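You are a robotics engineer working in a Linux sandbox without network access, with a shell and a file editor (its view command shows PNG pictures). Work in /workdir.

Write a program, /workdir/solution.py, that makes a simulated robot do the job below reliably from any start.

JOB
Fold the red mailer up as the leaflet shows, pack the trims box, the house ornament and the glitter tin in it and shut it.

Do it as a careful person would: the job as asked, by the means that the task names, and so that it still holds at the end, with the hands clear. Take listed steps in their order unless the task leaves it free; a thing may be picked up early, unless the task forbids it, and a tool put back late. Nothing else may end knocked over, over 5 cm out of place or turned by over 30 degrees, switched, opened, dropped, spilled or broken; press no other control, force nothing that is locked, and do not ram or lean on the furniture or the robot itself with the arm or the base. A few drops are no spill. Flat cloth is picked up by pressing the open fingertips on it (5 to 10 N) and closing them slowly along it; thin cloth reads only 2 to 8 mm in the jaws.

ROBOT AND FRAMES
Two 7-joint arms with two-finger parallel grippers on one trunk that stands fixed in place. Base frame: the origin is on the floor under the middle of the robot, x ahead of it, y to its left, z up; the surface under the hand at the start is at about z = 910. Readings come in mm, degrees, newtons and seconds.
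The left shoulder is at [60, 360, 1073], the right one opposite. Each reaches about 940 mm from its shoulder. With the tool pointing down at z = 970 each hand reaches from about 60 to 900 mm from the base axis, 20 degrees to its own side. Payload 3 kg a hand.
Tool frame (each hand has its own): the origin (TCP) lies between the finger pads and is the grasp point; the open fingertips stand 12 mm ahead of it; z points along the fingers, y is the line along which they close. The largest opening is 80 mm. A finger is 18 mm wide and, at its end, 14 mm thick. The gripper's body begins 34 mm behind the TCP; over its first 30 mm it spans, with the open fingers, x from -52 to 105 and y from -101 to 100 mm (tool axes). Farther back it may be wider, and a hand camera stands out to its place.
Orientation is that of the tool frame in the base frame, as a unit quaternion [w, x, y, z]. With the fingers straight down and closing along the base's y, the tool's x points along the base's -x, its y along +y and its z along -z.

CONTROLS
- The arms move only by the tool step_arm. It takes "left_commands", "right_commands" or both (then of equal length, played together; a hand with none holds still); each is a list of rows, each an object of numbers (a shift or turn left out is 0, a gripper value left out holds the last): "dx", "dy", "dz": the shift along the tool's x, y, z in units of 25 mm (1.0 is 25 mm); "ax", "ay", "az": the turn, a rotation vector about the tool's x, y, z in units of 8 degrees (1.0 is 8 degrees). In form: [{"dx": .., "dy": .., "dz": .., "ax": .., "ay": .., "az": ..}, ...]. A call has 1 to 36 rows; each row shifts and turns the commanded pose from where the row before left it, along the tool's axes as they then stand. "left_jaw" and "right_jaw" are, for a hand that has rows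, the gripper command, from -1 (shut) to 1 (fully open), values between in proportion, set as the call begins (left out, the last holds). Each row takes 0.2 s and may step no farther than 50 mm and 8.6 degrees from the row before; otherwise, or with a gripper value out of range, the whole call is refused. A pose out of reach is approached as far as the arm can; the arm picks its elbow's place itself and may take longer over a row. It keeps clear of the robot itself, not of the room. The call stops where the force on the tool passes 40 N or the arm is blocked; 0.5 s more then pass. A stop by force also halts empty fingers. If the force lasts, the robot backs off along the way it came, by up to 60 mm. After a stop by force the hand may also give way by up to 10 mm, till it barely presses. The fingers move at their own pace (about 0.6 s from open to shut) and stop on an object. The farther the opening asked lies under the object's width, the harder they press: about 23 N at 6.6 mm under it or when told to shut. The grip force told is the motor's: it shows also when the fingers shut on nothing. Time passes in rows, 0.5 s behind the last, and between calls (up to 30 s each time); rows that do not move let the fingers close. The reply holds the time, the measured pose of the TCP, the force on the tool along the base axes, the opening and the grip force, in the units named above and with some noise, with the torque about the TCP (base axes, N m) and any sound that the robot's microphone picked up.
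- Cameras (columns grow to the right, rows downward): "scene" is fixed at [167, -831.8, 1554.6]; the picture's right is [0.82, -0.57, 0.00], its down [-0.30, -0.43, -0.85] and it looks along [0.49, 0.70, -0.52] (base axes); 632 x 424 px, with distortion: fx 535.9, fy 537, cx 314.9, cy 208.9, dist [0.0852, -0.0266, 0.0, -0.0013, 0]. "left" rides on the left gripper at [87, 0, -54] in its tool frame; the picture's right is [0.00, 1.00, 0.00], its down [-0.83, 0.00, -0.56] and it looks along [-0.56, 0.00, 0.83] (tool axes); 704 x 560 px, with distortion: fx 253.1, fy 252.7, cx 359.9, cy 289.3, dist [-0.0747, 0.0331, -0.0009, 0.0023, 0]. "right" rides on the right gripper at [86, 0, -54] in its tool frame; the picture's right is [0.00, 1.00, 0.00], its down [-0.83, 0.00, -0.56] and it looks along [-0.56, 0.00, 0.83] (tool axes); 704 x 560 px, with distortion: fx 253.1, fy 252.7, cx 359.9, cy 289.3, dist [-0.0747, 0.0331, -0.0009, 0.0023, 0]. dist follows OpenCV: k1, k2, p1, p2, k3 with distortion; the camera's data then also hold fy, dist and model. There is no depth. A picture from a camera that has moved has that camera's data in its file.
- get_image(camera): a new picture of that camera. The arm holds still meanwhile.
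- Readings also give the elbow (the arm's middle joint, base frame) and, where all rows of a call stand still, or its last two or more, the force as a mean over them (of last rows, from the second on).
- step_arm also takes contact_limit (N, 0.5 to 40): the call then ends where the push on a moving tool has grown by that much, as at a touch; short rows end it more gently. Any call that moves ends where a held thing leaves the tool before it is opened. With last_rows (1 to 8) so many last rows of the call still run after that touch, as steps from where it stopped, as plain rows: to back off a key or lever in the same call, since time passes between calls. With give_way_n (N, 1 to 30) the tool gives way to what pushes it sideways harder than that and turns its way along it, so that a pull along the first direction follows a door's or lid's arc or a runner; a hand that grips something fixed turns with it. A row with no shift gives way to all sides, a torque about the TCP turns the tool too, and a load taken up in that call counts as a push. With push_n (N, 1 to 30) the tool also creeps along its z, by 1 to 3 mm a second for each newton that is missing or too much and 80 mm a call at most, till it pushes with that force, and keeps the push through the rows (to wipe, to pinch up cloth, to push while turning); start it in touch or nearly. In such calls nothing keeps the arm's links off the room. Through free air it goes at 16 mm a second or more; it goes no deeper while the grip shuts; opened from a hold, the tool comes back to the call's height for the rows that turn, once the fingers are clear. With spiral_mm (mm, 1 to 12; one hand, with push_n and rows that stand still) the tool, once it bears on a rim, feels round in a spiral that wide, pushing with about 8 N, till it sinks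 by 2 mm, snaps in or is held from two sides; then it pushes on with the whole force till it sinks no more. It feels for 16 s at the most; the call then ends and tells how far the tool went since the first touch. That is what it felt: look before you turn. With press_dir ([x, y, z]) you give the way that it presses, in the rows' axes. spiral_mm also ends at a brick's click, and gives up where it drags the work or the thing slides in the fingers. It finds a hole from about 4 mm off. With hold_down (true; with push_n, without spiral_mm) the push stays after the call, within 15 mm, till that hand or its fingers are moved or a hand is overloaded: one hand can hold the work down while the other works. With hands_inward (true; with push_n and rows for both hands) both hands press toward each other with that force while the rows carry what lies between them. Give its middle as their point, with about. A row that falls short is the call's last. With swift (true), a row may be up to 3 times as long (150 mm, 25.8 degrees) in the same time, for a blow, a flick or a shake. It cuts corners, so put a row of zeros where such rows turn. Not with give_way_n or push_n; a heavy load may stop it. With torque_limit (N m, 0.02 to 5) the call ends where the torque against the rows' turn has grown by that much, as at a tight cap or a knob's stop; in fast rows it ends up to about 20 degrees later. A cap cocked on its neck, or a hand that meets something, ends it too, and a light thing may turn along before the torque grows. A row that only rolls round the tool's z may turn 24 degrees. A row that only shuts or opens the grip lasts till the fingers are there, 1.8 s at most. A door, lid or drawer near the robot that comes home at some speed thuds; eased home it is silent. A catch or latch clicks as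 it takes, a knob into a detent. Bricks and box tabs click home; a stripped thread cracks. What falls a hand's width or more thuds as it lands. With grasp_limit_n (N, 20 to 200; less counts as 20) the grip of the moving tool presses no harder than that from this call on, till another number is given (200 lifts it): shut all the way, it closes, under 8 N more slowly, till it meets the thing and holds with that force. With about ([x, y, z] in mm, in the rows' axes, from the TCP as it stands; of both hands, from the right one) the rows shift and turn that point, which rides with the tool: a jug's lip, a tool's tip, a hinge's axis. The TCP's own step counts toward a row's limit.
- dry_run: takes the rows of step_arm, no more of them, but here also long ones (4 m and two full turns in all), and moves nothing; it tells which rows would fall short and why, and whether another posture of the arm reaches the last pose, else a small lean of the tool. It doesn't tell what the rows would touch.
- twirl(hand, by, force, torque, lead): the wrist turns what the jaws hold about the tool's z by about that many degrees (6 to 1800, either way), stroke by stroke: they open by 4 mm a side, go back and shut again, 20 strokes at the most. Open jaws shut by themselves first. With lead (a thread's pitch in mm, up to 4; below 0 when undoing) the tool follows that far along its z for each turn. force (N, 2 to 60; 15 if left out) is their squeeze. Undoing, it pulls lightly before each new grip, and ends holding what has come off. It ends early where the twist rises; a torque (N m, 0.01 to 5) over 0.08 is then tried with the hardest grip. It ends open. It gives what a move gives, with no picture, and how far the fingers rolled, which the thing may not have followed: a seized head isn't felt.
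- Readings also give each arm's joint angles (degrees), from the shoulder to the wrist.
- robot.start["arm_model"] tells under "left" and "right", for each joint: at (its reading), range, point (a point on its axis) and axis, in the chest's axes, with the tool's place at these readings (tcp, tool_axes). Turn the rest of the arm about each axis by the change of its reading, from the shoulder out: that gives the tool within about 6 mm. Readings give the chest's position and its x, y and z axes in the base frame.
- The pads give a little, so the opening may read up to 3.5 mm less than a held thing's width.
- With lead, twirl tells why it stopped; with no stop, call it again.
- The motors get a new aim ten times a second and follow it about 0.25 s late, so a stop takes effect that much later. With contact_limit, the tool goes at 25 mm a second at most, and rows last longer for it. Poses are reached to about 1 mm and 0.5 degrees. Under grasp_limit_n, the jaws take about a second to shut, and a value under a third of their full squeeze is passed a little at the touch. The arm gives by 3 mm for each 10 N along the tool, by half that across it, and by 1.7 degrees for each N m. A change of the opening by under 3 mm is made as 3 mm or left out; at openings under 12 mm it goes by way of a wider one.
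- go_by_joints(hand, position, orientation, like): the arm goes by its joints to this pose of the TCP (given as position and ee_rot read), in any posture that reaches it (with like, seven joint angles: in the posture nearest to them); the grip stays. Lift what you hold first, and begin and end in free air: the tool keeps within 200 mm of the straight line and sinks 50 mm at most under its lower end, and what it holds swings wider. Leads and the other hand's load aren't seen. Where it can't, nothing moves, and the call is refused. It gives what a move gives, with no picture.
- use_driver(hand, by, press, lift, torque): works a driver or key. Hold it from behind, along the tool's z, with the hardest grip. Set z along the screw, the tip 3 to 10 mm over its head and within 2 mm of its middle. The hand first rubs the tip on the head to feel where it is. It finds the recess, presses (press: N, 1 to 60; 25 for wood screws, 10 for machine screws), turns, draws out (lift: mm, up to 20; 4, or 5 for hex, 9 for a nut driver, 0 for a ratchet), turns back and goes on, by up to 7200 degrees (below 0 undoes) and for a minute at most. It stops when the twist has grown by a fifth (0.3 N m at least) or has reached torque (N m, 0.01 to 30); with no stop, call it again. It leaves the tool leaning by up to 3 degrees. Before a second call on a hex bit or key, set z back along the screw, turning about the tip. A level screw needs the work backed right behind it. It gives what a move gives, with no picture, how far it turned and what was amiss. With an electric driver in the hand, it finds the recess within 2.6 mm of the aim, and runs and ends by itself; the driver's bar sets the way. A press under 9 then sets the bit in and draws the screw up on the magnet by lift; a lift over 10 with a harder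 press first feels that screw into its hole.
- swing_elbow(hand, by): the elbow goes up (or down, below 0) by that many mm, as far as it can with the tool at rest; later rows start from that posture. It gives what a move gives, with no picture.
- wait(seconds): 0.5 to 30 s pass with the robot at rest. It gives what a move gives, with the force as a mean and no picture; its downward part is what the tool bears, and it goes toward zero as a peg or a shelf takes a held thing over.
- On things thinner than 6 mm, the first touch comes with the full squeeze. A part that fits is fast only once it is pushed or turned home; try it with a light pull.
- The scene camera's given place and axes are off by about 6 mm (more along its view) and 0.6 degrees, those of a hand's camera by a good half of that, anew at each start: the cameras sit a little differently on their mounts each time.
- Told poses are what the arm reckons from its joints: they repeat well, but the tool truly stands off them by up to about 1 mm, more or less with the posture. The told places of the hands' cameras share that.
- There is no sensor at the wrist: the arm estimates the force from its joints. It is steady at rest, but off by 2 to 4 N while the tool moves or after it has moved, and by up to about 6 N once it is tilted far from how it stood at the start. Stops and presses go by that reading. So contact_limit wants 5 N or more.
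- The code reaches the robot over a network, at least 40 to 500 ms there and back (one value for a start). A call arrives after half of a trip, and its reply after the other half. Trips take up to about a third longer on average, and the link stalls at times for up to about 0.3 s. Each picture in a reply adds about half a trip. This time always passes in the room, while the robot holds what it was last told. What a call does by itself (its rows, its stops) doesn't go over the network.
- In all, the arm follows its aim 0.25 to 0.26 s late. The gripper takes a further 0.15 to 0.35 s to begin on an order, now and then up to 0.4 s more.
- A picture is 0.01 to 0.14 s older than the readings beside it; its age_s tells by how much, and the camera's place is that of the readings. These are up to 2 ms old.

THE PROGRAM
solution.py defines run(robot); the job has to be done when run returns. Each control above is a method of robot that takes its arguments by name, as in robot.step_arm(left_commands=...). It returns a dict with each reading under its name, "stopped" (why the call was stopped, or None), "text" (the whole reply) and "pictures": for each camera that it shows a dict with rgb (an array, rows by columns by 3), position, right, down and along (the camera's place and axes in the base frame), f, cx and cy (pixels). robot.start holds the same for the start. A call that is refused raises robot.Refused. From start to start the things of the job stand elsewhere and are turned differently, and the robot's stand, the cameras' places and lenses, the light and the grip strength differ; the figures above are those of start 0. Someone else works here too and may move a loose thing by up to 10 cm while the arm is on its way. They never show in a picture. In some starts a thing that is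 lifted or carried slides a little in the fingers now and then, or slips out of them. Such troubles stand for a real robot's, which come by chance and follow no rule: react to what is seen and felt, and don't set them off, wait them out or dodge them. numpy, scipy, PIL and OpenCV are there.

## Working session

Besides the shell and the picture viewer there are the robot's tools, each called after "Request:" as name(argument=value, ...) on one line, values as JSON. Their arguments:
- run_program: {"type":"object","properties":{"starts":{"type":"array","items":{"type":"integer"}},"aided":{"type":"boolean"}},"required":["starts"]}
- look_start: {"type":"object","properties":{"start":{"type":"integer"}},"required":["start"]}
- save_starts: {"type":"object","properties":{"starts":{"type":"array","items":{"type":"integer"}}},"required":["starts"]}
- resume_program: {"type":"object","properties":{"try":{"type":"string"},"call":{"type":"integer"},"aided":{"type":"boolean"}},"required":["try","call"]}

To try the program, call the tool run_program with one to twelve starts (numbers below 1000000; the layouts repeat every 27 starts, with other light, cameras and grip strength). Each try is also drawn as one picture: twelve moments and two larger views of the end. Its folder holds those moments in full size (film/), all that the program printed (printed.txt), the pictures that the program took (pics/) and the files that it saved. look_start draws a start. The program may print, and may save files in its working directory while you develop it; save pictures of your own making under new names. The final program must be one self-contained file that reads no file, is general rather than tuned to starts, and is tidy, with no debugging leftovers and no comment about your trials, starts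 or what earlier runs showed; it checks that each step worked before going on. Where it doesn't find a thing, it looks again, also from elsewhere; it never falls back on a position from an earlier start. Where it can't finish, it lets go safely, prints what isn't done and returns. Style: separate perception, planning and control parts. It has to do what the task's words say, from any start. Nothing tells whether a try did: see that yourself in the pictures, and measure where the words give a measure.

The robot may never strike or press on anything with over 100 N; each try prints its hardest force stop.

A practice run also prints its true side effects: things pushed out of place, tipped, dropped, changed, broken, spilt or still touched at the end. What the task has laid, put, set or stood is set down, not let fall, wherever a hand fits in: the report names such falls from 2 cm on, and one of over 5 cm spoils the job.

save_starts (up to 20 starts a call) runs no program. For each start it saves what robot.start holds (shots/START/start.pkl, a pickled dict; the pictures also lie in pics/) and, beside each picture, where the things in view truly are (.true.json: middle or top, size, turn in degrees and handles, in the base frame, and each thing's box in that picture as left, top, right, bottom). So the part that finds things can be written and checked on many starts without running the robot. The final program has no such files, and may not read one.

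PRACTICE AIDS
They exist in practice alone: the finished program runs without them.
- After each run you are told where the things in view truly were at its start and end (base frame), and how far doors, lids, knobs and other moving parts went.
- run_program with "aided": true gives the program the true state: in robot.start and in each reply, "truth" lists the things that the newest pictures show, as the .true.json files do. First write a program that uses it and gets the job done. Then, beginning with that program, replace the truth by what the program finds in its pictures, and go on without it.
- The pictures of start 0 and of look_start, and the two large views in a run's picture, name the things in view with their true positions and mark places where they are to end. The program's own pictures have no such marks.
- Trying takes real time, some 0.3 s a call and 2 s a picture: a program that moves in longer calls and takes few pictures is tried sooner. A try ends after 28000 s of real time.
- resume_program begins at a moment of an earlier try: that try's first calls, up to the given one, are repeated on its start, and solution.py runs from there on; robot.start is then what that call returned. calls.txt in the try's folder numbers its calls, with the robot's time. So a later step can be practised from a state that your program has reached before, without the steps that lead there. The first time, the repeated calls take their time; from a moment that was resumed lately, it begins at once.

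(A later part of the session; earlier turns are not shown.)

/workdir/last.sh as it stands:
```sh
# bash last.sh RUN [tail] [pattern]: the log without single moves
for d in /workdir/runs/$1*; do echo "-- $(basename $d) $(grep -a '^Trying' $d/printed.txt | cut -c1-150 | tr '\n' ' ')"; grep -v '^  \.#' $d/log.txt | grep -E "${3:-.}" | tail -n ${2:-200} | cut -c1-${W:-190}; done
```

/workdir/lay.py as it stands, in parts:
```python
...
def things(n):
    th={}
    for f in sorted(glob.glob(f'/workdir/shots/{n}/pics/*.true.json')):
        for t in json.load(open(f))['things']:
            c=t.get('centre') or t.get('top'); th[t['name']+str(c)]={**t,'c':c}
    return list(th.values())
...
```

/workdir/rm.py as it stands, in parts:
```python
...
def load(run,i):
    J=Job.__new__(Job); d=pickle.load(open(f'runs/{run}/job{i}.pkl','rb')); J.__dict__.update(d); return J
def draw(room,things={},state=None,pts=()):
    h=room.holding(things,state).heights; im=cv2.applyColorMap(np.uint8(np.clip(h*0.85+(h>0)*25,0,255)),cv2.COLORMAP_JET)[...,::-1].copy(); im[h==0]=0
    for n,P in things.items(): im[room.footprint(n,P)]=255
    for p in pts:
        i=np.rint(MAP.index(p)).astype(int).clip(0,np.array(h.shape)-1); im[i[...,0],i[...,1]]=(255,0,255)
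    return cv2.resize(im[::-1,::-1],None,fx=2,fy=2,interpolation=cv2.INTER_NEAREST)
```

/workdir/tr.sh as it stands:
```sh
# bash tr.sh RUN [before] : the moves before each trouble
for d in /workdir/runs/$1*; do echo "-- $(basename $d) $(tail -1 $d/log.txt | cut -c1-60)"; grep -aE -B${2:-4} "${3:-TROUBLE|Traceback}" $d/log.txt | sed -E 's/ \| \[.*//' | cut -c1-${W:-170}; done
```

Request:
run_program(starts=[11,12,13,14,17,18,19,20], aided=true)

```text
start 11: the program ran to its end; ended at 971 s after 668 calls; force stops 0; side effects: none; picture: runs/100_start11/film.png
truly, at the start (base frame, mm): red mailer middle [644.0, 201.0, 911.0], turned -108.0 degrees; trims box middle [756.0, -109.0, 919.0], turned 145.0 degrees; red mailer inside top [648.0, 200.0, 913.0], turned -108.0 degrees; house ornament middle [542.0, -161.0, 919.0], turned -127.0 degrees; glitter tin middle [477.0, 35.0, 919.0], turned -19.0 degrees; snowy tree middle [565.0, -257.0, 957.0], turned -90.0 degrees; red mailer front wall middle [560.0, 228.0, 911.0], turned to 0.0 degrees (shut 90.0, open 0.0); red door gable middle [502.0, -350.0, 975.0], turned -135.0 degrees; window wall middle [442.0, -290.0, 949.0], turned -135.0 degrees; window wall middle [472.0, -320.0, 949.0], turned -135.0 degrees; red mailer right front ear middle [525.0, 114.0, 911.0], turned to -0.0 degrees (shut 90.0, open 0.0); snowy tree middle [618.0, -310.0, 957.0], turned -90.0 degrees; blue window gable middle [531.0, -380.0, 975.0], turned -135.0 degrees; red mailer left front ear middle [598.0, 341.0, 911.0], turned to -0.0 degrees (shut 90.0, open 0.0); wall holder middle [487.0, -335.0, 919.0], turned -135.0 degrees; red mailer right outer wall middle [603.0, 75.0, 911.0], turned to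 -0.0 degrees (shut 90.0, open 0.0)
truly, at the end (base frame, mm): red mailer left wall top middle [574.0, 194.0, 980.0], turned to 89.9 degrees (shut 90.0, open 0.0); red mailer right wall top middle [575.0, 4.0, 980.0], turned to 88.1 degrees (shut 90.0, open 0.0); red mailer left front ear middle [544.0, 194.0, 944.0], turned to 89.5 degrees (shut 90.0, open 0.0); red mailer right front ear middle [545.0, 3.0, 944.0], turned to 89.5 degrees (shut 90.0, open 0.0); red mailer left lid wing middle [576.0, 186.0, 952.0], turned to 90.0 degrees (shut 90.0, open 0.0); red mailer right lid wing middle [577.0, 12.0, 952.0], turned to 91.0 degrees (shut 90.0, open 0.0); red mailer left outer wall middle [574.0, 197.0, 946.0], turned to 89.6 degrees (shut 90.0, open 0.0); red mailer right outer wall middle [575.0, 0.0, 946.0], turned to 89.6 degrees (shut 90.0, open 0.0); red mailer left inner wall middle [574.0, 190.0, 946.0], turned to 89.5 degrees (shut 90.0, open 0.0); red mailer right inner wall middle [575.0, 7.0, 946.0], turned to 91.3 degrees (shut 90.0, open 0.0); red mailer lid middle [575.0, 99.0, 978.0], turned to 91.0 degrees (shut 90.0, open 0.0); red mailer front wall middle [520.0, 98.0, 945.0], turned to 89.3 degrees (shut 90.0, open 0.0); window wall middle [442.0, -290.0, 949.0], turned -135.0 degrees; snowy tree middle [565.0, -257.0, 957.0], turned -90.0 degrees; window wall middle [472.0, -320.0, 949.0], turned -135.0 degrees; dishwasher tablet middle [620.0, 460.0, 917.0], turned -66.0 degrees
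truly, parts that move: red mailer front wall turns from 90 (shut) to 0 (open) degrees: 0 at the start, 0 to 147.5 on the way, 89.3 at the end; red mailer right front ear turns from 90 (shut) to 0 (open) degrees: -0 at the start, -28 to 125.2 on the way, 89.5 at the end; red mailer left front ear turns from 90 (shut) to 0 (open) degrees: -0 at the start, -28 to 124 on the way, 89.5 at the end; red mailer right outer wall turns from 90 (shut) to 0 (open) degrees: -0 at the start, -0.7 to 90.4 on the way, 89.6 at the end; red mailer right wall top turns from 90 (shut) to 0 (open) degrees: 0 at the start, -0.2 to 98.2 on the way, 88.1 at the end; red mailer right inner wall turns from 90 (shut) to 0 (open) degrees: 0 at the start, 0 to 110.6 on the way, 91.3 at the end; red mailer left outer wall turns from 90 (shut) to 0 (open) degrees: -0 at the start, -0.2 to 90.3 on the way, 89.6 at the end; red mailer right back ear turns from 90 (shut) to 0 (open) degrees: 0 at the start, -31.2 to 135.9 on the way, 89.5 at the end

start 12: the program ran to its end; ended at 992 s after 679 calls; force stops 0; side effects: none; picture: runs/100_start12/film.png
truly, at the start (base frame, mm): red mailer middle [625.0, 159.0, 911.0], turned -101.0 degrees; trims box middle [663.0, -142.0, 919.0], turned 14.0 degrees; red mailer inside top [629.0, 158.0, 913.0], turned -101.0 degrees; house ornament middle [536.0, -158.0, 919.0], turned -80.0 degrees; glitter tin middle [818.0, -93.0, 919.0], turned 151.0 degrees; snowy tree middle [565.0, -257.0, 957.0], turned -90.0 degrees; window wall middle [442.0, -290.0, 949.0], turned -135.0 degrees; window wall middle [472.0, -320.0, 949.0], turned -135.0 degrees; red mailer right inner wall middle [585.0, -44.0, 911.0], turned to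 0.0 degrees (shut 90.0, open 0.0); red door gable middle [502.0, -350.0, 975.0], turned -135.0 degrees; red mailer front wall middle [539.0, 176.0, 911.0], turned to 0.0 degrees (shut 90.0, open 0.0); red mailer left front ear middle [564.0, 292.0, 911.0], turned to -0.0 degrees (shut 90.0, open 0.0); snowy tree middle [618.0, -310.0, 957.0], turned -90.0 degrees; red mailer right wall top middle [592.0, -8.0, 911.0], turned to 0.0 degrees (shut 90.0, open 0.0); blue window gable middle [531.0, -379.0, 975.0], turned -135.0 degrees; wall holder middle [487.0, -335.0, 919.0], turned -135.0 degrees
truly, at the end (base frame, mm): red mailer right wall top middle [564.0, 1.0, 980.0], turned to 88.6 degrees (shut 90.0, open 0.0); red mailer left wall top middle [563.0, 191.0, 980.0], turned to 89.2 degrees (shut 90.0, open 0.0); red mailer right front ear middle [534.0, 1.0, 944.0], turned to 89.5 degrees (shut 90.0, open 0.0); red mailer left front ear middle [533.0, 191.0, 944.0], turned to 89.5 degrees (shut 90.0, open 0.0); red mailer right lid wing middle [566.0, 9.0, 953.0], turned to 90.7 degrees (shut 90.0, open 0.0); red mailer right outer wall middle [564.0, -3.0, 946.0], turned to 89.6 degrees (shut 90.0, open 0.0); red mailer left lid wing middle [565.0, 183.0, 953.0], turned to 90.7 degrees (shut 90.0, open 0.0); red mailer right inner wall middle [564.0, 4.0, 946.0], turned to 90.8 degrees (shut 90.0, open 0.0); red mailer left outer wall middle [563.0, 194.0, 946.0], turned to 89.6 degrees (shut 90.0, open 0.0); red mailer left inner wall middle [563.0, 187.0, 946.0], turned to 90.2 degrees (shut 90.0, open 0.0); red mailer lid middle [564.0, 96.0, 978.0], turned to 90.7 degrees (shut 90.0, open 0.0); red mailer front wall middle [509.0, 96.0, 945.0], turned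 to 89.2 degrees (shut 90.0, open 0.0); red mailer tuck flap middle [512.0, 96.0, 946.0], turned to 89.0 degrees (shut 90.0, open 0.0); window wall middle [442.0, -290.0, 949.0], turned -135.0 degrees; snowy tree middle [565.0, -257.0, 957.0], turned -90.0 degrees; window wall middle [472.0, -320.0, 949.0], turned -135.0 degrees
truly, parts that move: red mailer right inner wall turns from 90 (shut) to 0 (open) degrees: 0 at the start, 0 to 109.6 on the way, 90.8 at the end; red mailer front wall turns from 90 (shut) to 0 (open) degrees: 0 at the start, 0 to 146 on the way, 89.2 at the end; red mailer left front ear turns from 90 (shut) to 0 (open) degrees: -0 at the start, -24.9 to 124.1 on the way, 89.5 at the end; red mailer right wall top turns from 90 (shut) to 0 (open) degrees: 0 at the start, -0.5 to 96.8 on the way, 88.6 at the end; red mailer left outer wall turns from 90 (shut) to 0 (open) degrees: -0 at the start, -0.2 to 90.4 on the way, 89.6 at the end; red mailer left wall top turns from 90 (shut) to 0 (open) degrees: 0 at the start, 0 to 99.1 on the way, 89.2 at the end; red mailer right outer wall turns from 90 (shut) to 0 (open) degrees: -0 at the start, -2.1 to 90.4 on the way, 89.6 at the end; red mailer right back ear turns from 90 (shut) to 0 (open) degrees: 0 at the start, -24.5 to 136.1 on the way, 89.5 at the end

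start 13: the program ran to its end; ended at 735 s after 482 calls; force stops 0; side effects: none; picture: runs/100_start13/film.png
truly, at the start (base frame, mm): red mailer middle [665.0, 127.0, 911.0], turned -57.0 degrees; trims box middle [809.0, -215.0, 919.0], turned -9.0 degrees; red mailer inside top [668.0, 129.0, 913.0], turned -57.0 degrees; house ornament middle [586.0, -210.0, 919.0], turned 132.0 degrees; glitter tin middle [722.0, -197.0, 919.0], turned -149.0 degrees; window wall middle [492.0, -340.0, 949.0], turned -135.0 degrees; window wall middle [522.0, -370.0, 949.0], turned -135.0 degrees; red door gable middle [552.0, -400.0, 975.0], turned -135.0 degrees; red mailer left wall top middle [573.0, 270.0, 911.0], turned to 0.0 degrees (shut 90.0, open 0.0); red mailer left outer wall middle [593.0, 238.0, 911.0], turned to -0.0 degrees (shut 90.0, open 0.0); red mailer left inner wall middle [553.0, 300.0, 911.0], turned to 0.0 degrees (shut 90.0, open 0.0); snowy tree middle [615.0, -307.0, 957.0], turned -90.0 degrees; red mailer left back ear middle [673.0, 273.0, 911.0], turned to 0.0 degrees (shut 90.0, open 0.0); red mailer left front ear middle [528.0, 180.0, 911.0], turned to -0.0 degrees (shut 90.0, open 0.0); blue window gable middle [581.0, -430.0, 975.0], turned -135.0 degrees; wall holder middle [537.0, -385.0, 919.0], turned -135.0 degrees
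truly, at the end (base frame, mm): red mailer middle [576.0, 154.0, 911.0], turned -89.0 degrees; trims box middle [809.0, -215.0, 919.0], turned -9.0 degrees; red mailer inside top [580.0, 154.0, 913.0], turned -89.0 degrees; house ornament middle [586.0, -210.0, 919.0], turned 132.0 degrees; glitter tin middle [722.0, -197.0, 919.0], turned -149.0 degrees; red mailer left lid wing middle [630.0, 267.0, 1032.0], turned to -0.6 degrees (shut 90.0, open 0.0); leaflet middle [985.0, -299.0, 1043.0], turned -84.0 degrees; red mailer left wall top middle [575.0, 250.0, 980.0], turned to 89.5 degrees (shut 90.0, open 0.0); red mailer right lid wing middle [633.0, 43.0, 1032.0], turned to -1.0 degrees (shut 90.0, open 0.0); red mailer left outer wall middle [575.0, 253.0, 946.0], turned to 89.6 degrees (shut 90.0, open 0.0); red mailer tuck flap middle [631.0, 155.0, 1115.0], turned to 1.3 degrees (shut 90.0, open 0.0); snowy tree middle [615.0, -307.0, 957.0], turned -90.0 degrees; snowy tree middle [668.0, -360.0, 957.0], turned -90.0 degrees; red mailer lid middle [631.0, 155.0, 1032.0], turned to 0.6 degrees (shut 90.0, open 0.0); red mailer front wall middle [521.0, 154.0, 945.0], turned to 89.2 degrees (shut 90.0, open 0.0); red mailer right wall top middle [577.0, 59.0, 980.0], turned to 88.7 degrees (shut 90.0, open 0.0)
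truly, parts that move: red mailer left wall top turns from 90 (shut) to 0 (open) degrees: 0 at the start, -0.1 to 99.4 on the way, 89.5 at the end; red mailer left outer wall turns from 90 (shut) to 0 (open) degrees: -0 at the start, -0 to 90.4 on the way, 89.6 at the end; red mailer left inner wall turns from 90 (shut) to 0 (open) degrees: 0 at the start, 0 to 108.4 on the way, 89.9 at the end; red mailer left back ear turns from 90 (shut) to 0 (open) degrees: 0 at the start, -25.1 to 135.4 on the way, 89.5 at the end; red mailer left front ear turns from 90 (shut) to 0 (open) degrees: -0 at the start, -31.9 to 125.7 on the way, 89.5 at the end; red mailer right front ear turns from 90 (shut) to 0 (open) degrees: -0 at the start, -31.9 to 123.4 on the way, 89.5 at the end; red mailer front wall turns from 90 (shut) to 0 (open) degrees: 0 at the start, 0 to 148.5 on the way, 89.2 at the end; red mailer right outer wall turns from 90 (shut) to 0 (open) degrees: -0 at the start, -1.6 to 90.4 on the way, 89.6 at the end
Trying to pack the trims box: there is no room to take the trims box.
Trying to pack the trims box: there is no room to take the trims box.
Trying to pack the trims box: there is no room to take the trims box.
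Trying to pack the trims box: there is no room to take the trims box.
Trying to pack the trims box: there is no room to take the trims box.

start 14: the program ran to its end; ended at 883 s after 600 calls; force stops 0; side effects: none; picture: runs/100_start14/film.png
truly, at the start (base frame, mm): red mailer middle [617.0, 52.0, 911.0], turned -106.0 degrees; trims box middle [737.0, -217.0, 919.0], turned -51.0 degrees; red mailer inside top [621.0, 51.0, 913.0], turned -106.0 degrees; house ornament middle [526.0, -265.0, 919.0], turned 9.0 degrees; glitter tin middle [631.0, -259.0, 919.0], turned 67.0 degrees; window wall middle [442.0, -390.0, 949.0], turned -135.0 degrees; window wall middle [472.0, -420.0, 949.0], turned -135.0 degrees; red door gable middle [502.0, -450.0, 975.0], turned -135.0 degrees; snowy tree middle [565.0, -357.0, 957.0], turned -90.0 degrees; blue window gable middle [531.0, -479.0, 975.0], turned -135.0 degrees; wall holder middle [487.0, -435.0, 919.0], turned -135.0 degrees; snowy tree middle [618.0, -410.0, 957.0], turned -90.0 degrees; red mailer front wall middle [533.0, 77.0, 911.0], turned to 0.0 degrees (shut 90.0, open 0.0); red mailer right inner wall middle [560.0, -146.0, 911.0], turned to 0.0 degrees (shut 90.0, open 0.0); red mailer left front ear middle [567.0, 191.0, 911.0], turned to -0.0 degrees (shut 90.0, open 0.0); red mailer right wall top middle [570.0, -111.0, 911.0], turned to 0.0 degrees (shut 90.0, open 0.0)
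truly, at the end (base frame, mm): red mailer right wall top middle [559.0, -25.0, 980.0], turned to 88.2 degrees (shut 90.0, open 0.0); red mailer left wall top middle [560.0, 166.0, 980.0], turned to 89.8 degrees (shut 90.0, open 0.0); red mailer right front ear middle [529.0, -24.0, 944.0], turned to 89.5 degrees (shut 90.0, open 0.0); red mailer right lid wing middle [561.0, -16.0, 952.0], turned to 90.5 degrees (shut 90.0, open 0.0); red mailer right outer wall middle [559.0, -28.0, 946.0], turned to 89.6 degrees (shut 90.0, open 0.0); red mailer left lid wing middle [562.0, 157.0, 952.0], turned to 90.1 degrees (shut 90.0, open 0.0); red mailer right inner wall middle [559.0, -21.0, 946.0], turned to 91.2 degrees (shut 90.0, open 0.0); red mailer left outer wall middle [560.0, 169.0, 946.0], turned to 89.6 degrees (shut 90.0, open 0.0); red mailer left inner wall middle [560.0, 162.0, 946.0], turned to 89.6 degrees (shut 90.0, open 0.0); red mailer lid middle [560.0, 71.0, 977.0], turned to 91.5 degrees (shut 90.0, open 0.0); red mailer front wall middle [505.0, 71.0, 945.0], turned to 89.3 degrees (shut 90.0, open 0.0); dishwasher tablet middle [620.0, 360.0, 917.0], turned -66.0 degrees; dishwasher tablet middle [635.0, 420.0, 917.0], turned -78.0 degrees; dishwasher program dial middle [453.0, 315.0, 797.0], turned to 0.0 degrees (shut 0.0, open 240.0); window wall middle [442.0, -390.0, 949.0], turned -135.0 degrees; snowy tree middle [565.0, -357.0, 957.0], turned -90.0 degrees
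truly, parts that move: red mailer front wall turns from 90 (shut) to 0 (open) degrees: 0 at the start, 0 to 146.1 on the way, 89.3 at the end; red mailer right inner wall turns from 90 (shut) to 0 (open) degrees: 0 at the start, 0 to 112 on the way, 91.2 at the end; red mailer left front ear turns from 90 (shut) to 0 (open) degrees: -0 at the start, -25.1 to 125.7 on the way, 89.5 at the end; red mailer right wall top turns from 90 (shut) to 0 (open) degrees: 0 at the start, -0.7 to 94.5 on the way, 88.2 at the end; red mailer left outer wall turns from 90 (shut) to 0 (open) degrees: -0 at the start, -0.1 to 90.4 on the way, 89.6 at the end; red mailer right back ear turns from 90 (shut) to 0 (open) degrees: 0 at the start, -22.7 to 135.6 on the way, 89.5 at the end; red mailer left wall top turns from 90 (shut) to 0 (open) degrees: 0 at the start, 0 to 99.4 on the way, 89.8 at the end; red mailer right outer wall turns from 90 (shut) to 0 (open) degrees: -0 at the start, -0.3 to 90.3 on the way, 89.6 at the end

start 17: the program ran to its end; ended at 1018 s after 640 calls; force stops 0; side effects: none; picture: runs/100_start17/film.png
truly, at the start (base frame, mm): red mailer middle [667.0, 75.0, 911.0], turned -53.0 degrees; trims box middle [633.0, -287.0, 919.0], turned 147.0 degrees; red mailer inside top [670.0, 78.0, 913.0], turned -53.0 degrees; house ornament middle [511.0, -226.0, 919.0], turned 91.0 degrees; glitter tin middle [638.0, -145.0, 919.0], turned -151.0 degrees; red mailer left wall top middle [564.0, 210.0, 911.0], turned to 0.0 degrees (shut 90.0, open 0.0); red mailer left inner wall middle [542.0, 239.0, 911.0], turned to 0.0 degrees (shut 90.0, open 0.0); red mailer left outer wall middle [586.0, 181.0, 911.0], turned to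 -0.0 degrees (shut 90.0, open 0.0); red mailer left front ear middle [526.0, 117.0, 911.0], turned to -0.0 degrees (shut 90.0, open 0.0); red mailer left back ear middle [664.0, 222.0, 911.0], turned to 0.0 degrees (shut 90.0, open 0.0); snowy tree middle [515.0, -357.0, 957.0], turned -90.0 degrees; dishwasher tablet middle [570.0, 360.0, 917.0], turned -66.0 degrees; red mailer front wall middle [597.0, 22.0, 911.0], turned to 0.0 degrees (shut 90.0, open 0.0); snowy tree middle [568.0, -410.0, 957.0], turned -90.0 degrees; red door gable middle [452.0, -450.0, 975.0], turned -135.0 degrees; blue window gable middle [481.0, -480.0, 975.0], turned -135.0 degrees
truly, at the end (base frame, mm): red mailer right wall top middle [524.0, -1.0, 980.0], turned to 88.5 degrees (shut 90.0, open 0.0); red mailer left wall top middle [524.0, 190.0, 980.0], turned to 89.8 degrees (shut 90.0, open 0.0); red mailer left lid wing middle [526.0, 181.0, 953.0], turned to 90.4 degrees (shut 90.0, open 0.0); red mailer right lid wing middle [525.0, 8.0, 953.0], turned to 92.0 degrees (shut 90.0, open 0.0); red mailer right outer wall middle [524.0, -4.0, 946.0], turned to 89.6 degrees (shut 90.0, open 0.0); red mailer left outer wall middle [524.0, 193.0, 946.0], turned to 89.6 degrees (shut 90.0, open 0.0); red mailer right inner wall middle [524.0, 3.0, 946.0], turned to 90.9 degrees (shut 90.0, open 0.0); red mailer left inner wall middle [524.0, 186.0, 946.0], turned to 89.6 degrees (shut 90.0, open 0.0); red mailer lid middle [524.0, 95.0, 978.0], turned to 90.8 degrees (shut 90.0, open 0.0); red mailer front wall middle [470.0, 95.0, 945.0], turned to 89.3 degrees (shut 90.0, open 0.0); dishwasher tablet middle [570.0, 360.0, 917.0], turned -66.0 degrees; dishwasher tablet middle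 [585.0, 420.0, 917.0], turned -78.0 degrees; dishwasher program dial middle [403.0, 315.0, 797.0], turned to 0.0 degrees (shut 0.0, open 240.0); dishwasher tablet middle [570.0, 480.0, 917.0], turned -90.0 degrees; dishwasher start button middle [412.0, 32.0, 791.0], slid to -0.0 (shut 0.0, open 2.0); snowy tree middle [515.0, -357.0, 957.0], turned -90.0 degrees
truly, parts that move: red mailer left wall top turns from 90 (shut) to 0 (open) degrees: 0 at the start, 0 to 99.4 on the way, 89.8 at the end; red mailer left inner wall turns from 90 (shut) to 0 (open) degrees: 0 at the start, 0 to 109.6 on the way, 89.6 at the end; red mailer left outer wall turns from 90 (shut) to 0 (open) degrees: -0 at the start, -0 to 90.4 on the way, 89.6 at the end; red mailer left front ear turns from 90 (shut) to 0 (open) degrees: -0 at the start, -29.5 to 124 on the way, 89.5 at the end; red mailer left back ear turns from 90 (shut) to 0 (open) degrees: 0 at the start, -25.1 to 132.1 on the way, 89.5 at the end; red mailer front wall turns from 90 (shut) to 0 (open) degrees: 0 at the start, 0 to 147.8 on the way, 89.3 at the end; red mailer right front ear turns from 90 (shut) to 0 (open) degrees: -0 at the start, -29.5 to 126 on the way, 89.5 at the end; red mailer left lid wing turns from 90 (shut) to 0 (open) degrees: 0 at the start, -0.7 to 169.1 on the way, 90.4 at the end

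start 18: the program ran to its end; ended at 1082 s after 608 calls; force stops 0; side effects: none; picture: runs/100_start18/film.png
truly, at the start (base frame, mm): red mailer middle [577.0, 135.0, 911.0], turned -74.0 degrees; trims box middle [751.0, -64.0, 919.0], turned -100.0 degrees; red mailer inside top [581.0, 136.0, 913.0], turned -74.0 degrees; house ornament middle [500.0, -110.0, 919.0], turned 30.0 degrees; glitter tin middle [661.0, -161.0, 919.0], turned -16.0 degrees; snowy tree middle [565.0, -257.0, 957.0], turned -90.0 degrees; snowy tree middle [618.0, -310.0, 957.0], turned -90.0 degrees; red door gable middle [502.0, -350.0, 975.0], turned -135.0 degrees; blue window gable middle [531.0, -380.0, 975.0], turned -135.0 degrees; window wall middle [472.0, -320.0, 949.0], turned -135.0 degrees; window wall middle [442.0, -290.0, 949.0], turned -135.0 degrees; wall holder middle [487.0, -335.0, 919.0], turned -135.0 degrees; red mailer left outer wall middle [541.0, 262.0, 911.0], turned to -0.0 degrees (shut 90.0, open 0.0); red mailer right inner wall middle [633.0, -64.0, 911.0], turned to 0.0 degrees (shut 90.0, open 0.0); red mailer left wall top middle [530.0, 298.0, 911.0], turned to 0.0 degrees (shut 90.0, open 0.0); red mailer left front ear middle [461.0, 226.0, 911.0], turned to -0.0 degrees (shut 90.0, open 0.0)
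truly, at the end (base frame, mm): red mailer right wall top middle [567.0, 6.0, 980.0], turned to 87.7 degrees (shut 90.0, open 0.0); red mailer left wall top middle [563.0, 196.0, 980.0], turned to 89.4 degrees (shut 90.0, open 0.0); red mailer right front ear middle [536.0, 5.0, 944.0], turned to 89.5 degrees (shut 90.0, open 0.0); red mailer right lid wing middle [568.0, 15.0, 952.0], turned to 92.6 degrees (shut 90.0, open 0.0); red mailer right outer wall middle [567.0, 2.0, 946.0], turned to 89.6 degrees (shut 90.0, open 0.0); red mailer left lid wing middle [565.0, 187.0, 952.0], turned to 92.8 degrees (shut 90.0, open 0.0); red mailer right inner wall middle [567.0, 10.0, 946.0], turned to 91.7 degrees (shut 90.0, open 0.0); red mailer left outer wall middle [563.0, 199.0, 946.0], turned to 89.6 degrees (shut 90.0, open 0.0); red mailer left inner wall middle [563.0, 192.0, 946.0], turned to 90.0 degrees (shut 90.0, open 0.0); red mailer lid middle [565.0, 101.0, 977.0], turned to 91.4 degrees (shut 90.0, open 0.0); red mailer front wall middle [511.0, 100.0, 945.0], turned to 89.3 degrees (shut 90.0, open 0.0); red mailer tuck flap middle [514.0, 100.0, 944.0], turned to 88.2 degrees (shut 90.0, open 0.0); window wall middle [442.0, -290.0, 949.0], turned -135.0 degrees; red mailer back wall middle [618.0, 102.0, 946.0], turned to 91.1 degrees (shut 90.0, open 0.0); snowy tree middle [565.0, -257.0, 957.0], turned -90.0 degrees; window wall middle [472.0, -320.0, 949.0], turned -135.0 degrees
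truly, parts that move: red mailer left outer wall turns from 90 (shut) to 0 (open) degrees: -0 at the start, -0.3 to 90.3 on the way, 89.6 at the end; red mailer right inner wall turns from 90 (shut) to 0 (open) degrees: 0 at the start, 0 to 112.4 on the way, 91.7 at the end; red mailer left wall top turns from 90 (shut) to 0 (open) degrees: 0 at the start, 0 to 99.3 on the way, 89.4 at the end; red mailer left front ear turns from 90 (shut) to 0 (open) degrees: -0 at the start, -31 to 126.7 on the way, 89.5 at the end; red mailer right outer wall turns from 90 (shut) to 0 (open) degrees: -0 at the start, -0.4 to 90.4 on the way, 89.6 at the end; red mailer right wall top turns from 90 (shut) to 0 (open) degrees: 0 at the start, -0.5 to 99 on the way, 87.7 at the end; red mailer left back ear turns from 90 (shut) to 0 (open) degrees: 0 at the start, -22.3 to 133.5 on the way, 89.5 at the end; red mailer right back ear turns from 90 (shut) to 0 (open) degrees: 0 at the start, -22.3 to 130.9 on the way, 89.5 at the end

start 19: the program ran to its end; ended at 793 s after 573 calls; force stops 1, the hardest at 40 N; side effects: none; picture: runs/100_start19/film.png
truly, at the start (base frame, mm): red mailer middle [689.0, 215.0, 911.0], turned -141.0 degrees; trims box middle [748.0, -203.0, 919.0], turned -134.0 degrees; red mailer inside top [691.0, 212.0, 913.0], turned -141.0 degrees; house ornament middle [573.0, -214.0, 919.0], turned -128.0 degrees; glitter tin middle [601.0, -102.0, 919.0], turned -153.0 degrees; window wall middle [442.0, -340.0, 949.0], turned -135.0 degrees; snowy tree middle [565.0, -307.0, 957.0], turned -90.0 degrees; window wall middle [472.0, -370.0, 949.0], turned -135.0 degrees; red door gable middle [502.0, -400.0, 975.0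], turned -135.0 degrees; wall holder middle [487.0, -385.0, 919.0], turned -135.0 degrees; blue window gable middle [531.0, -430.0, 975.0], turned -135.0 degrees; snowy tree middle [618.0, -360.0, 957.0], turned -90.0 degrees; red mailer right front ear middle [542.0, 208.0, 911.0], turned to -0.0 degrees (shut 90.0, open 0.0); red mailer front wall middle [634.0, 284.0, 911.0], turned to 0.0 degrees (shut 90.0, open 0.0); red mailer right outer wall middle [586.0, 132.0, 911.0], turned to -0.0 degrees (shut 90.0, open 0.0); red mailer right wall top middle [557.0, 109.0, 911.0], turned to 0.0 degrees (shut 90.0, open 0.0)
truly, at the end (base frame, mm): red mailer middle [564.0, 154.0, 911.0], turned -90.0 degrees; trims box middle [566.0, 209.0, 922.0], turned -92.0 degrees; red mailer inside top [568.0, 155.0, 913.0], turned -90.0 degrees; house ornament middle [526.0, 15.0, 935.0], turned 24.0 degrees; glitter tin middle [636.0, -141.0, 919.0], turned -106.0 degrees; red mailer tuck flap middle [618.0, 155.0, 1115.0], turned to 1.2 degrees (shut 90.0, open 0.0); red mailer left lid wing middle [618.0, 267.0, 1032.0], turned to -0.5 degrees (shut 90.0, open 0.0); red mailer lid middle [619.0, 155.0, 1032.0], turned to 0.7 degrees (shut 90.0, open 0.0); red mailer left wall top middle [563.0, 250.0, 980.0], turned to 89.6 degrees (shut 90.0, open 0.0); window wall middle [442.0, -340.0, 949.0], turned -135.0 degrees; red mailer left back ear middle [593.0, 250.0, 944.0], turned to 89.5 degrees (shut 90.0, open 0.0); red mailer left inner wall middle [563.0, 246.0, 946.0], turned to 89.8 degrees (shut 90.0, open 0.0); red mailer left outer wall middle [563.0, 253.0, 946.0], turned to 89.6 degrees (shut 90.0, open 0.0); window wall middle [472.0, -370.0, 949.0], turned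 -135.0 degrees; red mailer right lid wing middle [620.0, 43.0, 1032.0], turned to -0.7 degrees (shut 90.0, open 0.0); red door gable middle [502.0, -400.0, 975.0], turned -135.0 degrees
truly, parts that move: red mailer right front ear turns from 90 (shut) to 0 (open) degrees: -0 at the start, -23.4 to 126.3 on the way, 89.5 at the end; red mailer front wall turns from 90 (shut) to 0 (open) degrees: 0 at the start, 0 to 145.5 on the way, 89.2 at the end; red mailer right outer wall turns from 90 (shut) to 0 (open) degrees: -0 at the start, -1.1 to 90.4 on the way, 89.6 at the end; red mailer right wall top turns from 90 (shut) to 0 (open) degrees: 0 at the start, -0.5 to 93.5 on the way, 88.2 at the end; red mailer right back ear turns from 90 (shut) to 0 (open) degrees: 0 at the start, -25.9 to 135.5 on the way, 89.5 at the end; red mailer right lid wing turns from 90 (shut) to 0 (open) degrees: 0 at the start, -1 to 1.2 on the way, -0.7 at the end; red mailer left front ear turns from 90 (shut) to 0 (open) degrees: -0 at the start, -23.4 to 123.5 on the way, 89.5 at the end; red mailer right inner wall turns from 90 (shut) to 0 (open) degrees: 0 at the start, 0 to 110.8 on the way, 91.2 at the end
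Trying to pack the house ornament: the thing left the fingers.
Trying to pack the house ornament: the house ornament wasn't found.
Trying to pack the house ornament: the house ornament wasn't found.
Trying to pack the house ornament: the house ornament wasn't found.
Trying to pack the house ornament: the house ornament wasn't found.

start 20: the program ran to its end; ended at 975 s after 648 calls; force stops 0; side effects: none; picture: runs/100_start20/film.png
truly, at the start (base frame, mm): red mailer middle [583.0, 140.0, 911.0], turned -72.0 degrees; trims box middle [739.0, -169.0, 919.0], turned -164.0 degrees; red mailer inside top [587.0, 141.0, 913.0], turned -72.0 degrees; house ornament middle [503.0, -93.0, 919.0], turned 23.0 degrees; glitter tin middle [610.0, -235.0, 919.0], turned 158.0 degrees; snowy tree middle [565.0, -307.0, 957.0], turned -90.0 degrees; window wall middle [442.0, -340.0, 949.0], turned -135.0 degrees; window wall middle [472.0, -370.0, 949.0], turned -135.0 degrees; red door gable middle [502.0, -400.0, 975.0], turned -135.0 degrees; blue window gable middle [531.0, -430.0, 975.0], turned -135.0 degrees; snowy tree middle [618.0, -360.0, 957.0], turned -90.0 degrees; wall holder middle [487.0, -385.0, 919.0], turned -135.0 degrees; red mailer left outer wall middle [541.0, 266.0, 911.0], turned to -0.0 degrees (shut 90.0, open 0.0); red mailer left wall top middle [530.0, 302.0, 911.0], turned to 0.0 degrees (shut 90.0, open 0.0); red mailer left back ear middle [628.0, 280.0, 911.0], turned to 0.0 degrees (shut 90.0, open 0.0); red mailer left inner wall middle [518.0, 336.0, 911.0], turned to 0.0 degrees (shut 90.0, open 0.0)
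truly, at the end (base frame, mm): red mailer right wall top middle [560.0, 5.0, 980.0], turned to 86.6 degrees (shut 90.0, open 0.0); red mailer left wall top middle [559.0, 195.0, 980.0], turned to 89.8 degrees (shut 90.0, open 0.0); red mailer left front ear middle [528.0, 195.0, 944.0], turned to 89.5 degrees (shut 90.0, open 0.0); red mailer right lid wing middle [561.0, 13.0, 952.0], turned to 91.3 degrees (shut 90.0, open 0.0); red mailer left lid wing middle [560.0, 186.0, 952.0], turned to 92.3 degrees (shut 90.0, open 0.0); red mailer right outer wall middle [560.0, 1.0, 946.0], turned to 89.6 degrees (shut 90.0, open 0.0); red mailer left outer wall middle [559.0, 198.0, 946.0], turned to 89.6 degrees (shut 90.0, open 0.0); red mailer right inner wall middle [560.0, 8.0, 946.0], turned to 92.8 degrees (shut 90.0, open 0.0); red mailer left inner wall middle [559.0, 191.0, 946.0], turned to 89.6 degrees (shut 90.0, open 0.0); red mailer lid middle [560.0, 100.0, 977.0], turned to 91.1 degrees (shut 90.0, open 0.0); red mailer front wall middle [505.0, 100.0, 945.0], turned to 89.2 degrees (shut 90.0, open 0.0); red mailer tuck flap middle [508.0, 100.0, 945.0], turned to 88.6 degrees (shut 90.0, open 0.0); dishwasher tablet middle [620.0, 410.0, 917.0], turned -66.0 degrees; window wall middle [442.0, -340.0, 949.0], turned -135.0 degrees; snowy tree middle [565.0, -307.0, 957.0], turned -90.0 degrees; dishwasher tablet middle [635.0, 470.0, 917.0], turned -78.0 degrees
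truly, parts that move: red mailer left outer wall turns from 90 (shut) to 0 (open) degrees: -0 at the start, -0 to 90.4 on the way, 89.6 at the end; red mailer left wall top turns from 90 (shut) to 0 (open) degrees: 0 at the start, -0.1 to 98.9 on the way, 89.8 at the end; red mailer left back ear turns from 90 (shut) to 0 (open) degrees: 0 at the start, -21 to 135.2 on the way, 89.5 at the end; red mailer left inner wall turns from 90 (shut) to 0 (open) degrees: 0 at the start, -0.1 to 109.4 on the way, 89.6 at the end; red mailer right outer wall turns from 90 (shut) to 0 (open) degrees: -0 at the start, -0.3 to 90.4 on the way, 89.6 at the end; red mailer right wall top turns from 90 (shut) to 0 (open) degrees: 0 at the start, -0.6 to 89.2 on the way, 86.6 at the end; red mailer right inner wall turns from 90 (shut) to 0 (open) degrees: 0 at the start, 0 to 120.5 on the way, 92.8 at the end; red mailer left lid wing turns from 90 (shut) to 0 (open) degrees: 0 at the start, -5.5 to 172 on the way, 92.3 at the end
```

```bash
cd /workdir; bash tr.sh 100_start19 9 "TROUBLE.*left the f|force on" | cut -c1-175; bash last.sh 100_start13 12 | head -8; cat > t20.py <<'EOF'
import sys,rm
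from main import *
j=rm.load('100_start13',8)
im=rm.draw(j.room,j.world.things,j.world.state)
print({n:P[:2,3] for n,P in j.world.things.items()})
cv2.imwrite('view/a.png',im[...,::-1])
EOF
python t20.py
```

```text
-- 100_start19 == FAILED pack the house ornament
  .#129 t=195 crease_back_wall>ease_off:1411 r p[ 546  123 1010] F[-2  1 -2] w60.1 g0 llw=9 fw=79 bw=47 l=5 rfe=-5
  .#131 t=199 raise_back_wall>crease_back_wall:1857 r p[552 -46 977] F[-1  0  0] w60.1 g0 llw=9 rfe=-5 l=5 bw=47
  .#132 t=200 hold_down>press:1398 r p[551 -46 930] F[0 2 1] w60.1 g0 llw=9 rfe=-5 l=5 bw=47
  .#133 t=201 hold_down>press:1402 r p[551 -46 926] F[-2  1 10] w60.1 g0 llw=8 rfe=-5 l=5 bw=49
  .#134 t=203 hold_down>press:1402 r p[551 -46 926] F[-7 -1 24] w60.1 g0 llw=8 rfe=-5 l=5 bw=49
  .#135 t=204 hold_down>press:1404 r p[551 -46 926] F[-3  0 25] w60.1 g0 llw=8 rfe=-5 l=5 bw=49
  .#137 t=206 raise_back_wall>crease_back_wall:1864 l p[ 645  265 1040] F[ 2 -1 -2] w80.0 g0 llw=3 row=2 rfe=-5 l=2 bw=48
  .#139 t=211 raise_back_wall>crease_back_wall:1865 l p[467 264 994] F[ 3 -2  1] w80.0 g0 llw=8 lfe=-5 rbe=-1 rfe=-5 l=9 lbe=-1
  .#141 t=212 crease_back_wall>ease_off:1411 r p[552 -46 926] F[-1  1  2] w60.3 g0 llw=7 lfe=-5 rbe=-3 rfe=-5 l=8 lbe=-3
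  #141 crease_back_wall>ease_off:1411 stopped in row 2 (right hand): the force on the tool passed its limit at 40 N (the readings are from after the
--
 #479 house ornament True [ 573 -214 -128] err (array([0.2, 0.4, 0. , 0.5]), 0) [368.6   6.6   9. ]
  .#481 t=676 pick_up>grip:1692 r p[ 566 -209  959] F[-1  2  2] w70.5 g0 
  .#482 t=677 pick_up>grip:1693 r p[ 568 -209  927] F[-1  1  1] w70.5 g0 
  .#483 t=679 pick_up>grip:1694 r p[ 568 -209  927] F[-1  1  1] w49.4 g31  HELD[-5.7 -0.6  8.9] tilt 0
  .#484 MOVED house ornament [ 573 -214  919 -128] -> [ 571 -212  951 -128    0] since 483
  .#484 t=680 pick_up>grip:1695 r p[ 565 -207  959] F[ 0  1 -1] w49.4 g31  HELD[-6.4 -0.3  8.4] tilt 0
  .#486 MOVED house ornament [ 571 -212  951 -128] -> [526  15 935 -85  90] since 484
  .#486 t=686 pack>carry:1722 r p[ 538   68 1042] F[0 1 0] w0.0 g22 
  #486 pack>carry:1722 stopped in row 26 (right hand): the held thing left the tool; the commanded pose is now the measured one heard: thud
== TROUBLE #486 the thing left the fingers
-- 100_start13 Trying to pack the trims box: there is no room to take the trims box. Trying to pack the trims box: there is no room to take the trims box. Trying to pack the trims box: there is no room to take the trims box. Trying to pack the trims box: there is no room to take the trims box. Trying to pack the trims box: there is no room to take the trims box. 
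  #433 go_by_joints retire>take_posture:1385  [  5 -22  35 139  34  27 -30] [-12 -34   6 134   4  80  -8]
 #437 begin>look 0.81 [576 153 -89] err [-0.2 -1.1 -0.4]
 #445 trims box True [ 810 -217   -9] err (array([ 0.9, -1.9,  0. ,  0.4]), 0) [370.2 229.6   9. ]
== TROUBLE #445 there is no room to take the trims box
 #455 begin>look 0.84 [576 153 -89] err [-0.3 -0.9 -0.5]
 #463 trims box True [ 810 -217   -9] err (array([ 1. , -1.9,  0. ,  0.3]), 0) [370.3 229.8   9. ]
== TROUBLE #463 there is no room to take the trims box
{'trims box': array([ 807.5, -212.5]), 'house ornament': array([ 586. , -209.6]), 'glitter tin': array([ 722.3, -195.2])}
```

View /workdir/view/a.png

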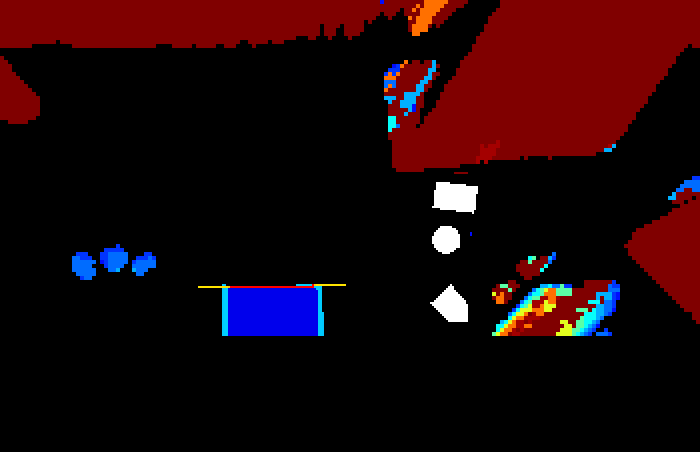

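```bash
cd /workdir; cat src/p3_things.py; ls runs/100_start19/pics | tail -24 | grep png | tr '\n' ' '
```

```text
def top_colours(name, x, y):
    """How a thing that lies on the dark counter looks from above, at these places on it."""
    white = (225, 225, 225)
    if name == "trims box":
        layers = [(True, (55, 105, 65)), ((y > -10) & (np.abs(x) < (32 - y) * 0.345), white),
                  ((np.abs(x) < 19) & (np.abs(y + 24.5) < 4), (105, 145, 115))]
    elif name == "house ornament":
        column, row = np.abs(np.abs(x) - 13.7) < 7, np.abs(wrap(y - 3, 28.3)) < 7
        layers = [(True, (70, 70, 75)), (column | row, (125, 125, 125)), (column & row, white),
                  ((np.abs(x) < 5.5) & (y < -12), (150, 55, 60)),
                  ((np.abs(x) < 5.5) & (np.abs(y - 8) < 5.5), (215, 185, 100))]
    else:
        radius, angle = np.hypot(x, y), np.abs(wrap(bearing(x, y), 60))
        out, aside = radius * cos(angle), radius * sin(angle)
        twigs = (aside < 4) & ((np.abs(out - aside - 9) < 1) | (np.abs(out - aside - 13) < 0.7))
        layers = [(True, (55, 85, 160)), ((radius < 18) & ((aside < 0.9) | twigs), white)]
    colours = np.full((*x.shape, 3), 50, np.float32)
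    for where, colour in layers:
        colours[where & (depth_in(THINGS[name], x, y) > 0)] = colour
    return colours


def depth_in(outline, x, y):
    """How far places lie inside a convex, counter-clockwise outline."""
    outline = np.array(outline, float)
    sides = np.roll(outline, -1, 0) - outline
    sides /= np.linalg.norm(sides, axis=1, keepdims=True)
    return np.min([dx * (y - b) - dy * (x - a) for (a, b), (dx, dy) in zip(outline, sides)], 0)


def features(rgb):
    """Brightness and, weighted more, two colour differences."""
    return (rgb @ np.array([[0.33, 1.5, -0.5], [0.33, -1.5, -0.5], [0.33, 0, 1]])).astype(np.float32)


def detail(view, points, state):
    """How many pixels of the view a square mm of a level face at the points fills."""
    to_eye = view.pose(state)[:3, 3] - points
    return view.focal.prod() * np.maximum(to_eye[..., 2], 0) / np.linalg.norm(to_eye, axis=-1) ** 3


def search_things(views, state, names, grid, z):
    """Looks for the things' tops at that height. Gives the likeliest poses of each thing's foot."""
    points, blend, weights = grid.points(z), 0, 1e-9
    for view in views:
        pixels = view.project(points, state)
        weight = (sample(view.shown, pixels) * detail(view, points, state) ** 2)[..., None]
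        blend, weights = blend + weight * sample(view.rgb, pixels), weights + weight
    seen = cv2.GaussianBlur(features(blend / weights), (0, 0), 2 / grid.cell)
    patch = Grid((-16 * grid.cell, 17 * grid.cell), (-16 * grid.cell, 17 * grid.cell), grid.cell)
    found = {}
    for name in names:
        yaws, scores = np.arange(0, 60 if name == "glitter tin" else 360, 12), []
        for yaw in yaws:
            x, y, _ = np.moveaxis(apply(turn("z", -yaw), patch.points(0)), -1, 0)
            pattern = cv2.GaussianBlur(features(top_colours(name, x, y)), (0, 0), 2 / grid.cell)
            mask = np.float32(depth_in(THINGS[name], x, y) > -7)
            pattern = (pattern - pattern[mask > 0].mean(0)) * mask[..., None]
            sums, squares = (cv2.filter2D(image, -1, mask) for image in (seen, seen ** 2))
            spread = np.sqrt(np.maximum(squares - sums ** 2 / mask.sum(), 0).sum(-1) + 100 * mask.sum())
            match = sum(cv2.filter2D(seen[..., k], -1, pattern[..., k]) for k in range(3))
            scores.append(match / spread / np.linalg.norm(pattern))
        best = np.max(scores, 0)
        peaks = np.argwhere(best == ndimage.maximum_filter(best, int(30 / grid.cell)))
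        peaks = peaks[np.argsort(-best[tuple(peaks.T)])[:3]]
        found[name] = [flat_pose(*grid.place(peak), z - THING_HEIGHT,
                                 yaws[np.argmax([score[tuple(peak)] for score in scores])]) for peak in peaks]
    return found


def fit_thing(views, state, name, pose, spread=(10, 10, 0, 0, 0, 15)):
    """Fits a thing's pose to the views, as freely as the spread (three shifts, three turns) says.
    Gives the pose and how well its top matches, from 0 to 1."""
    grid = Grid((-42, 42.1), (-42, 42.1), 0.5)
    inside = depth_in(THINGS[name], grid.x, grid.y)[::3, ::3] > 2
    points = grid.points(THING_HEIGHT)[::3, ::3][inside]
    pattern = cv2.GaussianBlur(features(top_colours(name, grid.x, grid.y)), (0, 0), 2.4)[::3, ::3][inside]

    def standard(values, use):
        """Without the even slope that glare adds, and of unit spread."""
        ramps = points[use] / 20
        values = values - ramps @ np.linalg.lstsq(ramps, values, rcond=None)[0]
        return values.ravel() / np.sqrt((values ** 2).sum(1).mean() + 25)

    def moved(change):
        values = [change.get(k, 0.0) for k in range(6)]
        return pose @ make_pose(values[:3], Rotation.from_rotvec(values[3:], True).as_matrix())

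    def pairs(change):
        for view, use in usable:
            pixels = view.project(apply(moved(change), points[use]), state)
            yield standard(features(sample(view.rgb, pixels)), use), standard(pattern[use], use)

    def misses(change):
        return np.concatenate([seen - wanted for seen, wanted in pairs(change)])

    usable = [(view, sample(view.shown, view.project(apply(pose, points), state)) > 0.99) for view in views]
    usable = [(view, use) for view, use in usable if use.mean() > 0.5]
    sharpness = [detail(view, pose[:3, 3], state) * use.mean() ** 4 for view, use in usable]
    usable = [pair for pair, sharp in zip(usable, sharpness) if sharp > max(sharpness) / 3]
    if not usable:
        return pose, 0.0
    spread = {k: value for k, value in enumerate(spread) if value}
    change = prior = dict.fromkeys(spread, 0.0)
    for _ in range(9):
        change, _ = solve(misses, change, prior, spread, 1.5, nudge=0.4)
    return moved(change), max(np.corrcoef(*pair)[0, 1] for pair in pairs(change))


def bare_counter(view, state):
    """Which pixels have the colour of the counter round the mailer, and which are also smooth."""
    ring = apply(mailer_pose(state), [(280 * cos(a), 70 + 260 * sin(a), 0) for a in range(0, 360, 3)])
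    ring = view.project(ring, state)
    colours = sample(view.rgb, ring)[sample(view.shown, ring) > 0.99]
    if len(colours) < 15:
        return np.zeros((2, *view.shown.shape), np.float32)
    level = colours.mean(1)
    relative = (view.rgb + 10) / (np.median(colours[level <= np.percentile(level, 70)], 0) + 10)
    plain = (relative.max(-1) < 1.9) & (np.ptp(relative, axis=-1) < 0.22 * relative.mean(-1))
    shade = np.log(relative.mean(-1))
    rough = np.abs(cv2.GaussianBlur(shade, (0, 0), 0.8) - cv2.GaussianBlur(shade, (0, 0), 3))
    smooth = cv2.GaussianBlur(rough, (0, 0), 3) < 0.02
    return np.float32([plain * view.shown, (plain & smooth) * view.shown])


def find_counter_edge(views, state):
    """The counter's front edge as (x at y = 0, x per y), or None. Seen from over the counter it is
    a long line of change, with bare counter behind it, that keeps its place from view to view."""
    grid = Grid((200, 760), (-400, 520), 2.0)
    slopes = np.arange(-0.06, 0.061, 0.003)
    lines = 0
    for view in views:
        pixels = grid.pixels(view, state["z"], state)
        colours = np.log(cv2.GaussianBlur(sample(view.rgb, pixels), (7, 1), 0) + 15)
        change = np.minimum(np.linalg.norm(np.gradient(colours, axis=0), axis=-1), 0.2)
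        blank = cv2.dilate(sample(view.red, pixels), np.ones((9, 9))) > 0.5
        plain = sample(bare_counter(view, state)[0], pixels)
        foreign = sample(view.shown, pixels) * (1 - plain) * ~blank
        behind = np.roll(cv2.blur(plain, (1, 9)), -8, 0) * (1 - np.roll(cv2.blur(foreign, (1, 61)), -34, 0)) ** 2
        change *= (sample(view.shown, pixels) > 0.99) & ~blank & (grid.x < view.pose(state)[0, 3] - 10)
        change *= behind * np.minimum(detail(view, grid.points(state["z"]), state), 0.5)
        shears = [np.array([[1, 0, 0], [k, 1, k * grid.corner[1] / grid.cell]]) for k in slopes]
        sums = np.array([cv2.warpAffine(change, shear, change.shape[::-1],
                                        flags=cv2.WARP_INVERSE_MAP + cv2.INTER_LINEAR).sum(1) for shear in shears])
        lines = lines + np.sqrt(np.maximum(sums - ndimage.median_filter(sums, (1, 15)), 0) + 0.5) - np.sqrt(0.5)
    k, row = np.unravel_index(lines[:, 2:-2].argmax(), lines[:, 2:-2].shape)
    peak = lines[k, row:row + 5]
    if peak.max() < 2:
        return None
    return grid.corner[0] + grid.cell * np.average(row + np.arange(5), weights=peak ** 2), slopes[k]


MAP = Grid((300, 1204), (-700, 700), 4.0)
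LEVELS = np.array([3, 12, 24, 40, 60, 85, 110, 150, 200, 260])


def carve_heights(views, state):
    """How high something may stand on each cell of the MAP: all that no view sees through to bare
    counter."""
    grid = Grid((302, 1200), (-698, 700), 2 * MAP.cell)
    points = np.array([grid.points(state["z"] + level) for level in LEVELS])
    open_ground, free = np.zeros(grid.x.shape, bool), np.zeros(points.shape[:-1], bool)
    for view in views:
        plain, smooth = bare_counter(view, state)
        pixels = view.project(points, state)
        open_ground |= sample(cv2.erode(plain, np.ones((3, 3))), pixels[0]) > 0.99
        free |= sample(smooth, pixels) > 0.99
    open_ground |= ndimage.binary_dilation(grid.cover(blank_outlines(mailer_pose(state))))
    heights = np.concatenate([[0], LEVELS[1:], [500]])[np.cumprod(~free, 0).sum(0)]
    return np.where(ndimage.binary_dilation(~open_ground), heights, 0.0).repeat(2, 0).repeat(2, 1)
573_right.png 578_left.png 583_right.png 587_right.png 592_right.png 596_right.png 601_left.png 606_right.png 610_right.png 614_right.png 618_right.png 624_left.png 
```

```bash
cd /workdir; ls runs/100_start19/film; python - <<'EOF'
import cv2,numpy as np
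a=[cv2.imread(f'runs/100_start19/pics/{n}.png') for n in('606_right','610_right')]
cv2.imwrite('view/a.png',np.hstack(a))
EOF
```

```text
00_0s.png
01_34s.png
02_63s.png
03_98s.png
04_148s.png
05_188s.png
06_270s.png
07_334s.png
08_465s.png
09_637s.png
10_712s.png
11_793s.png
```

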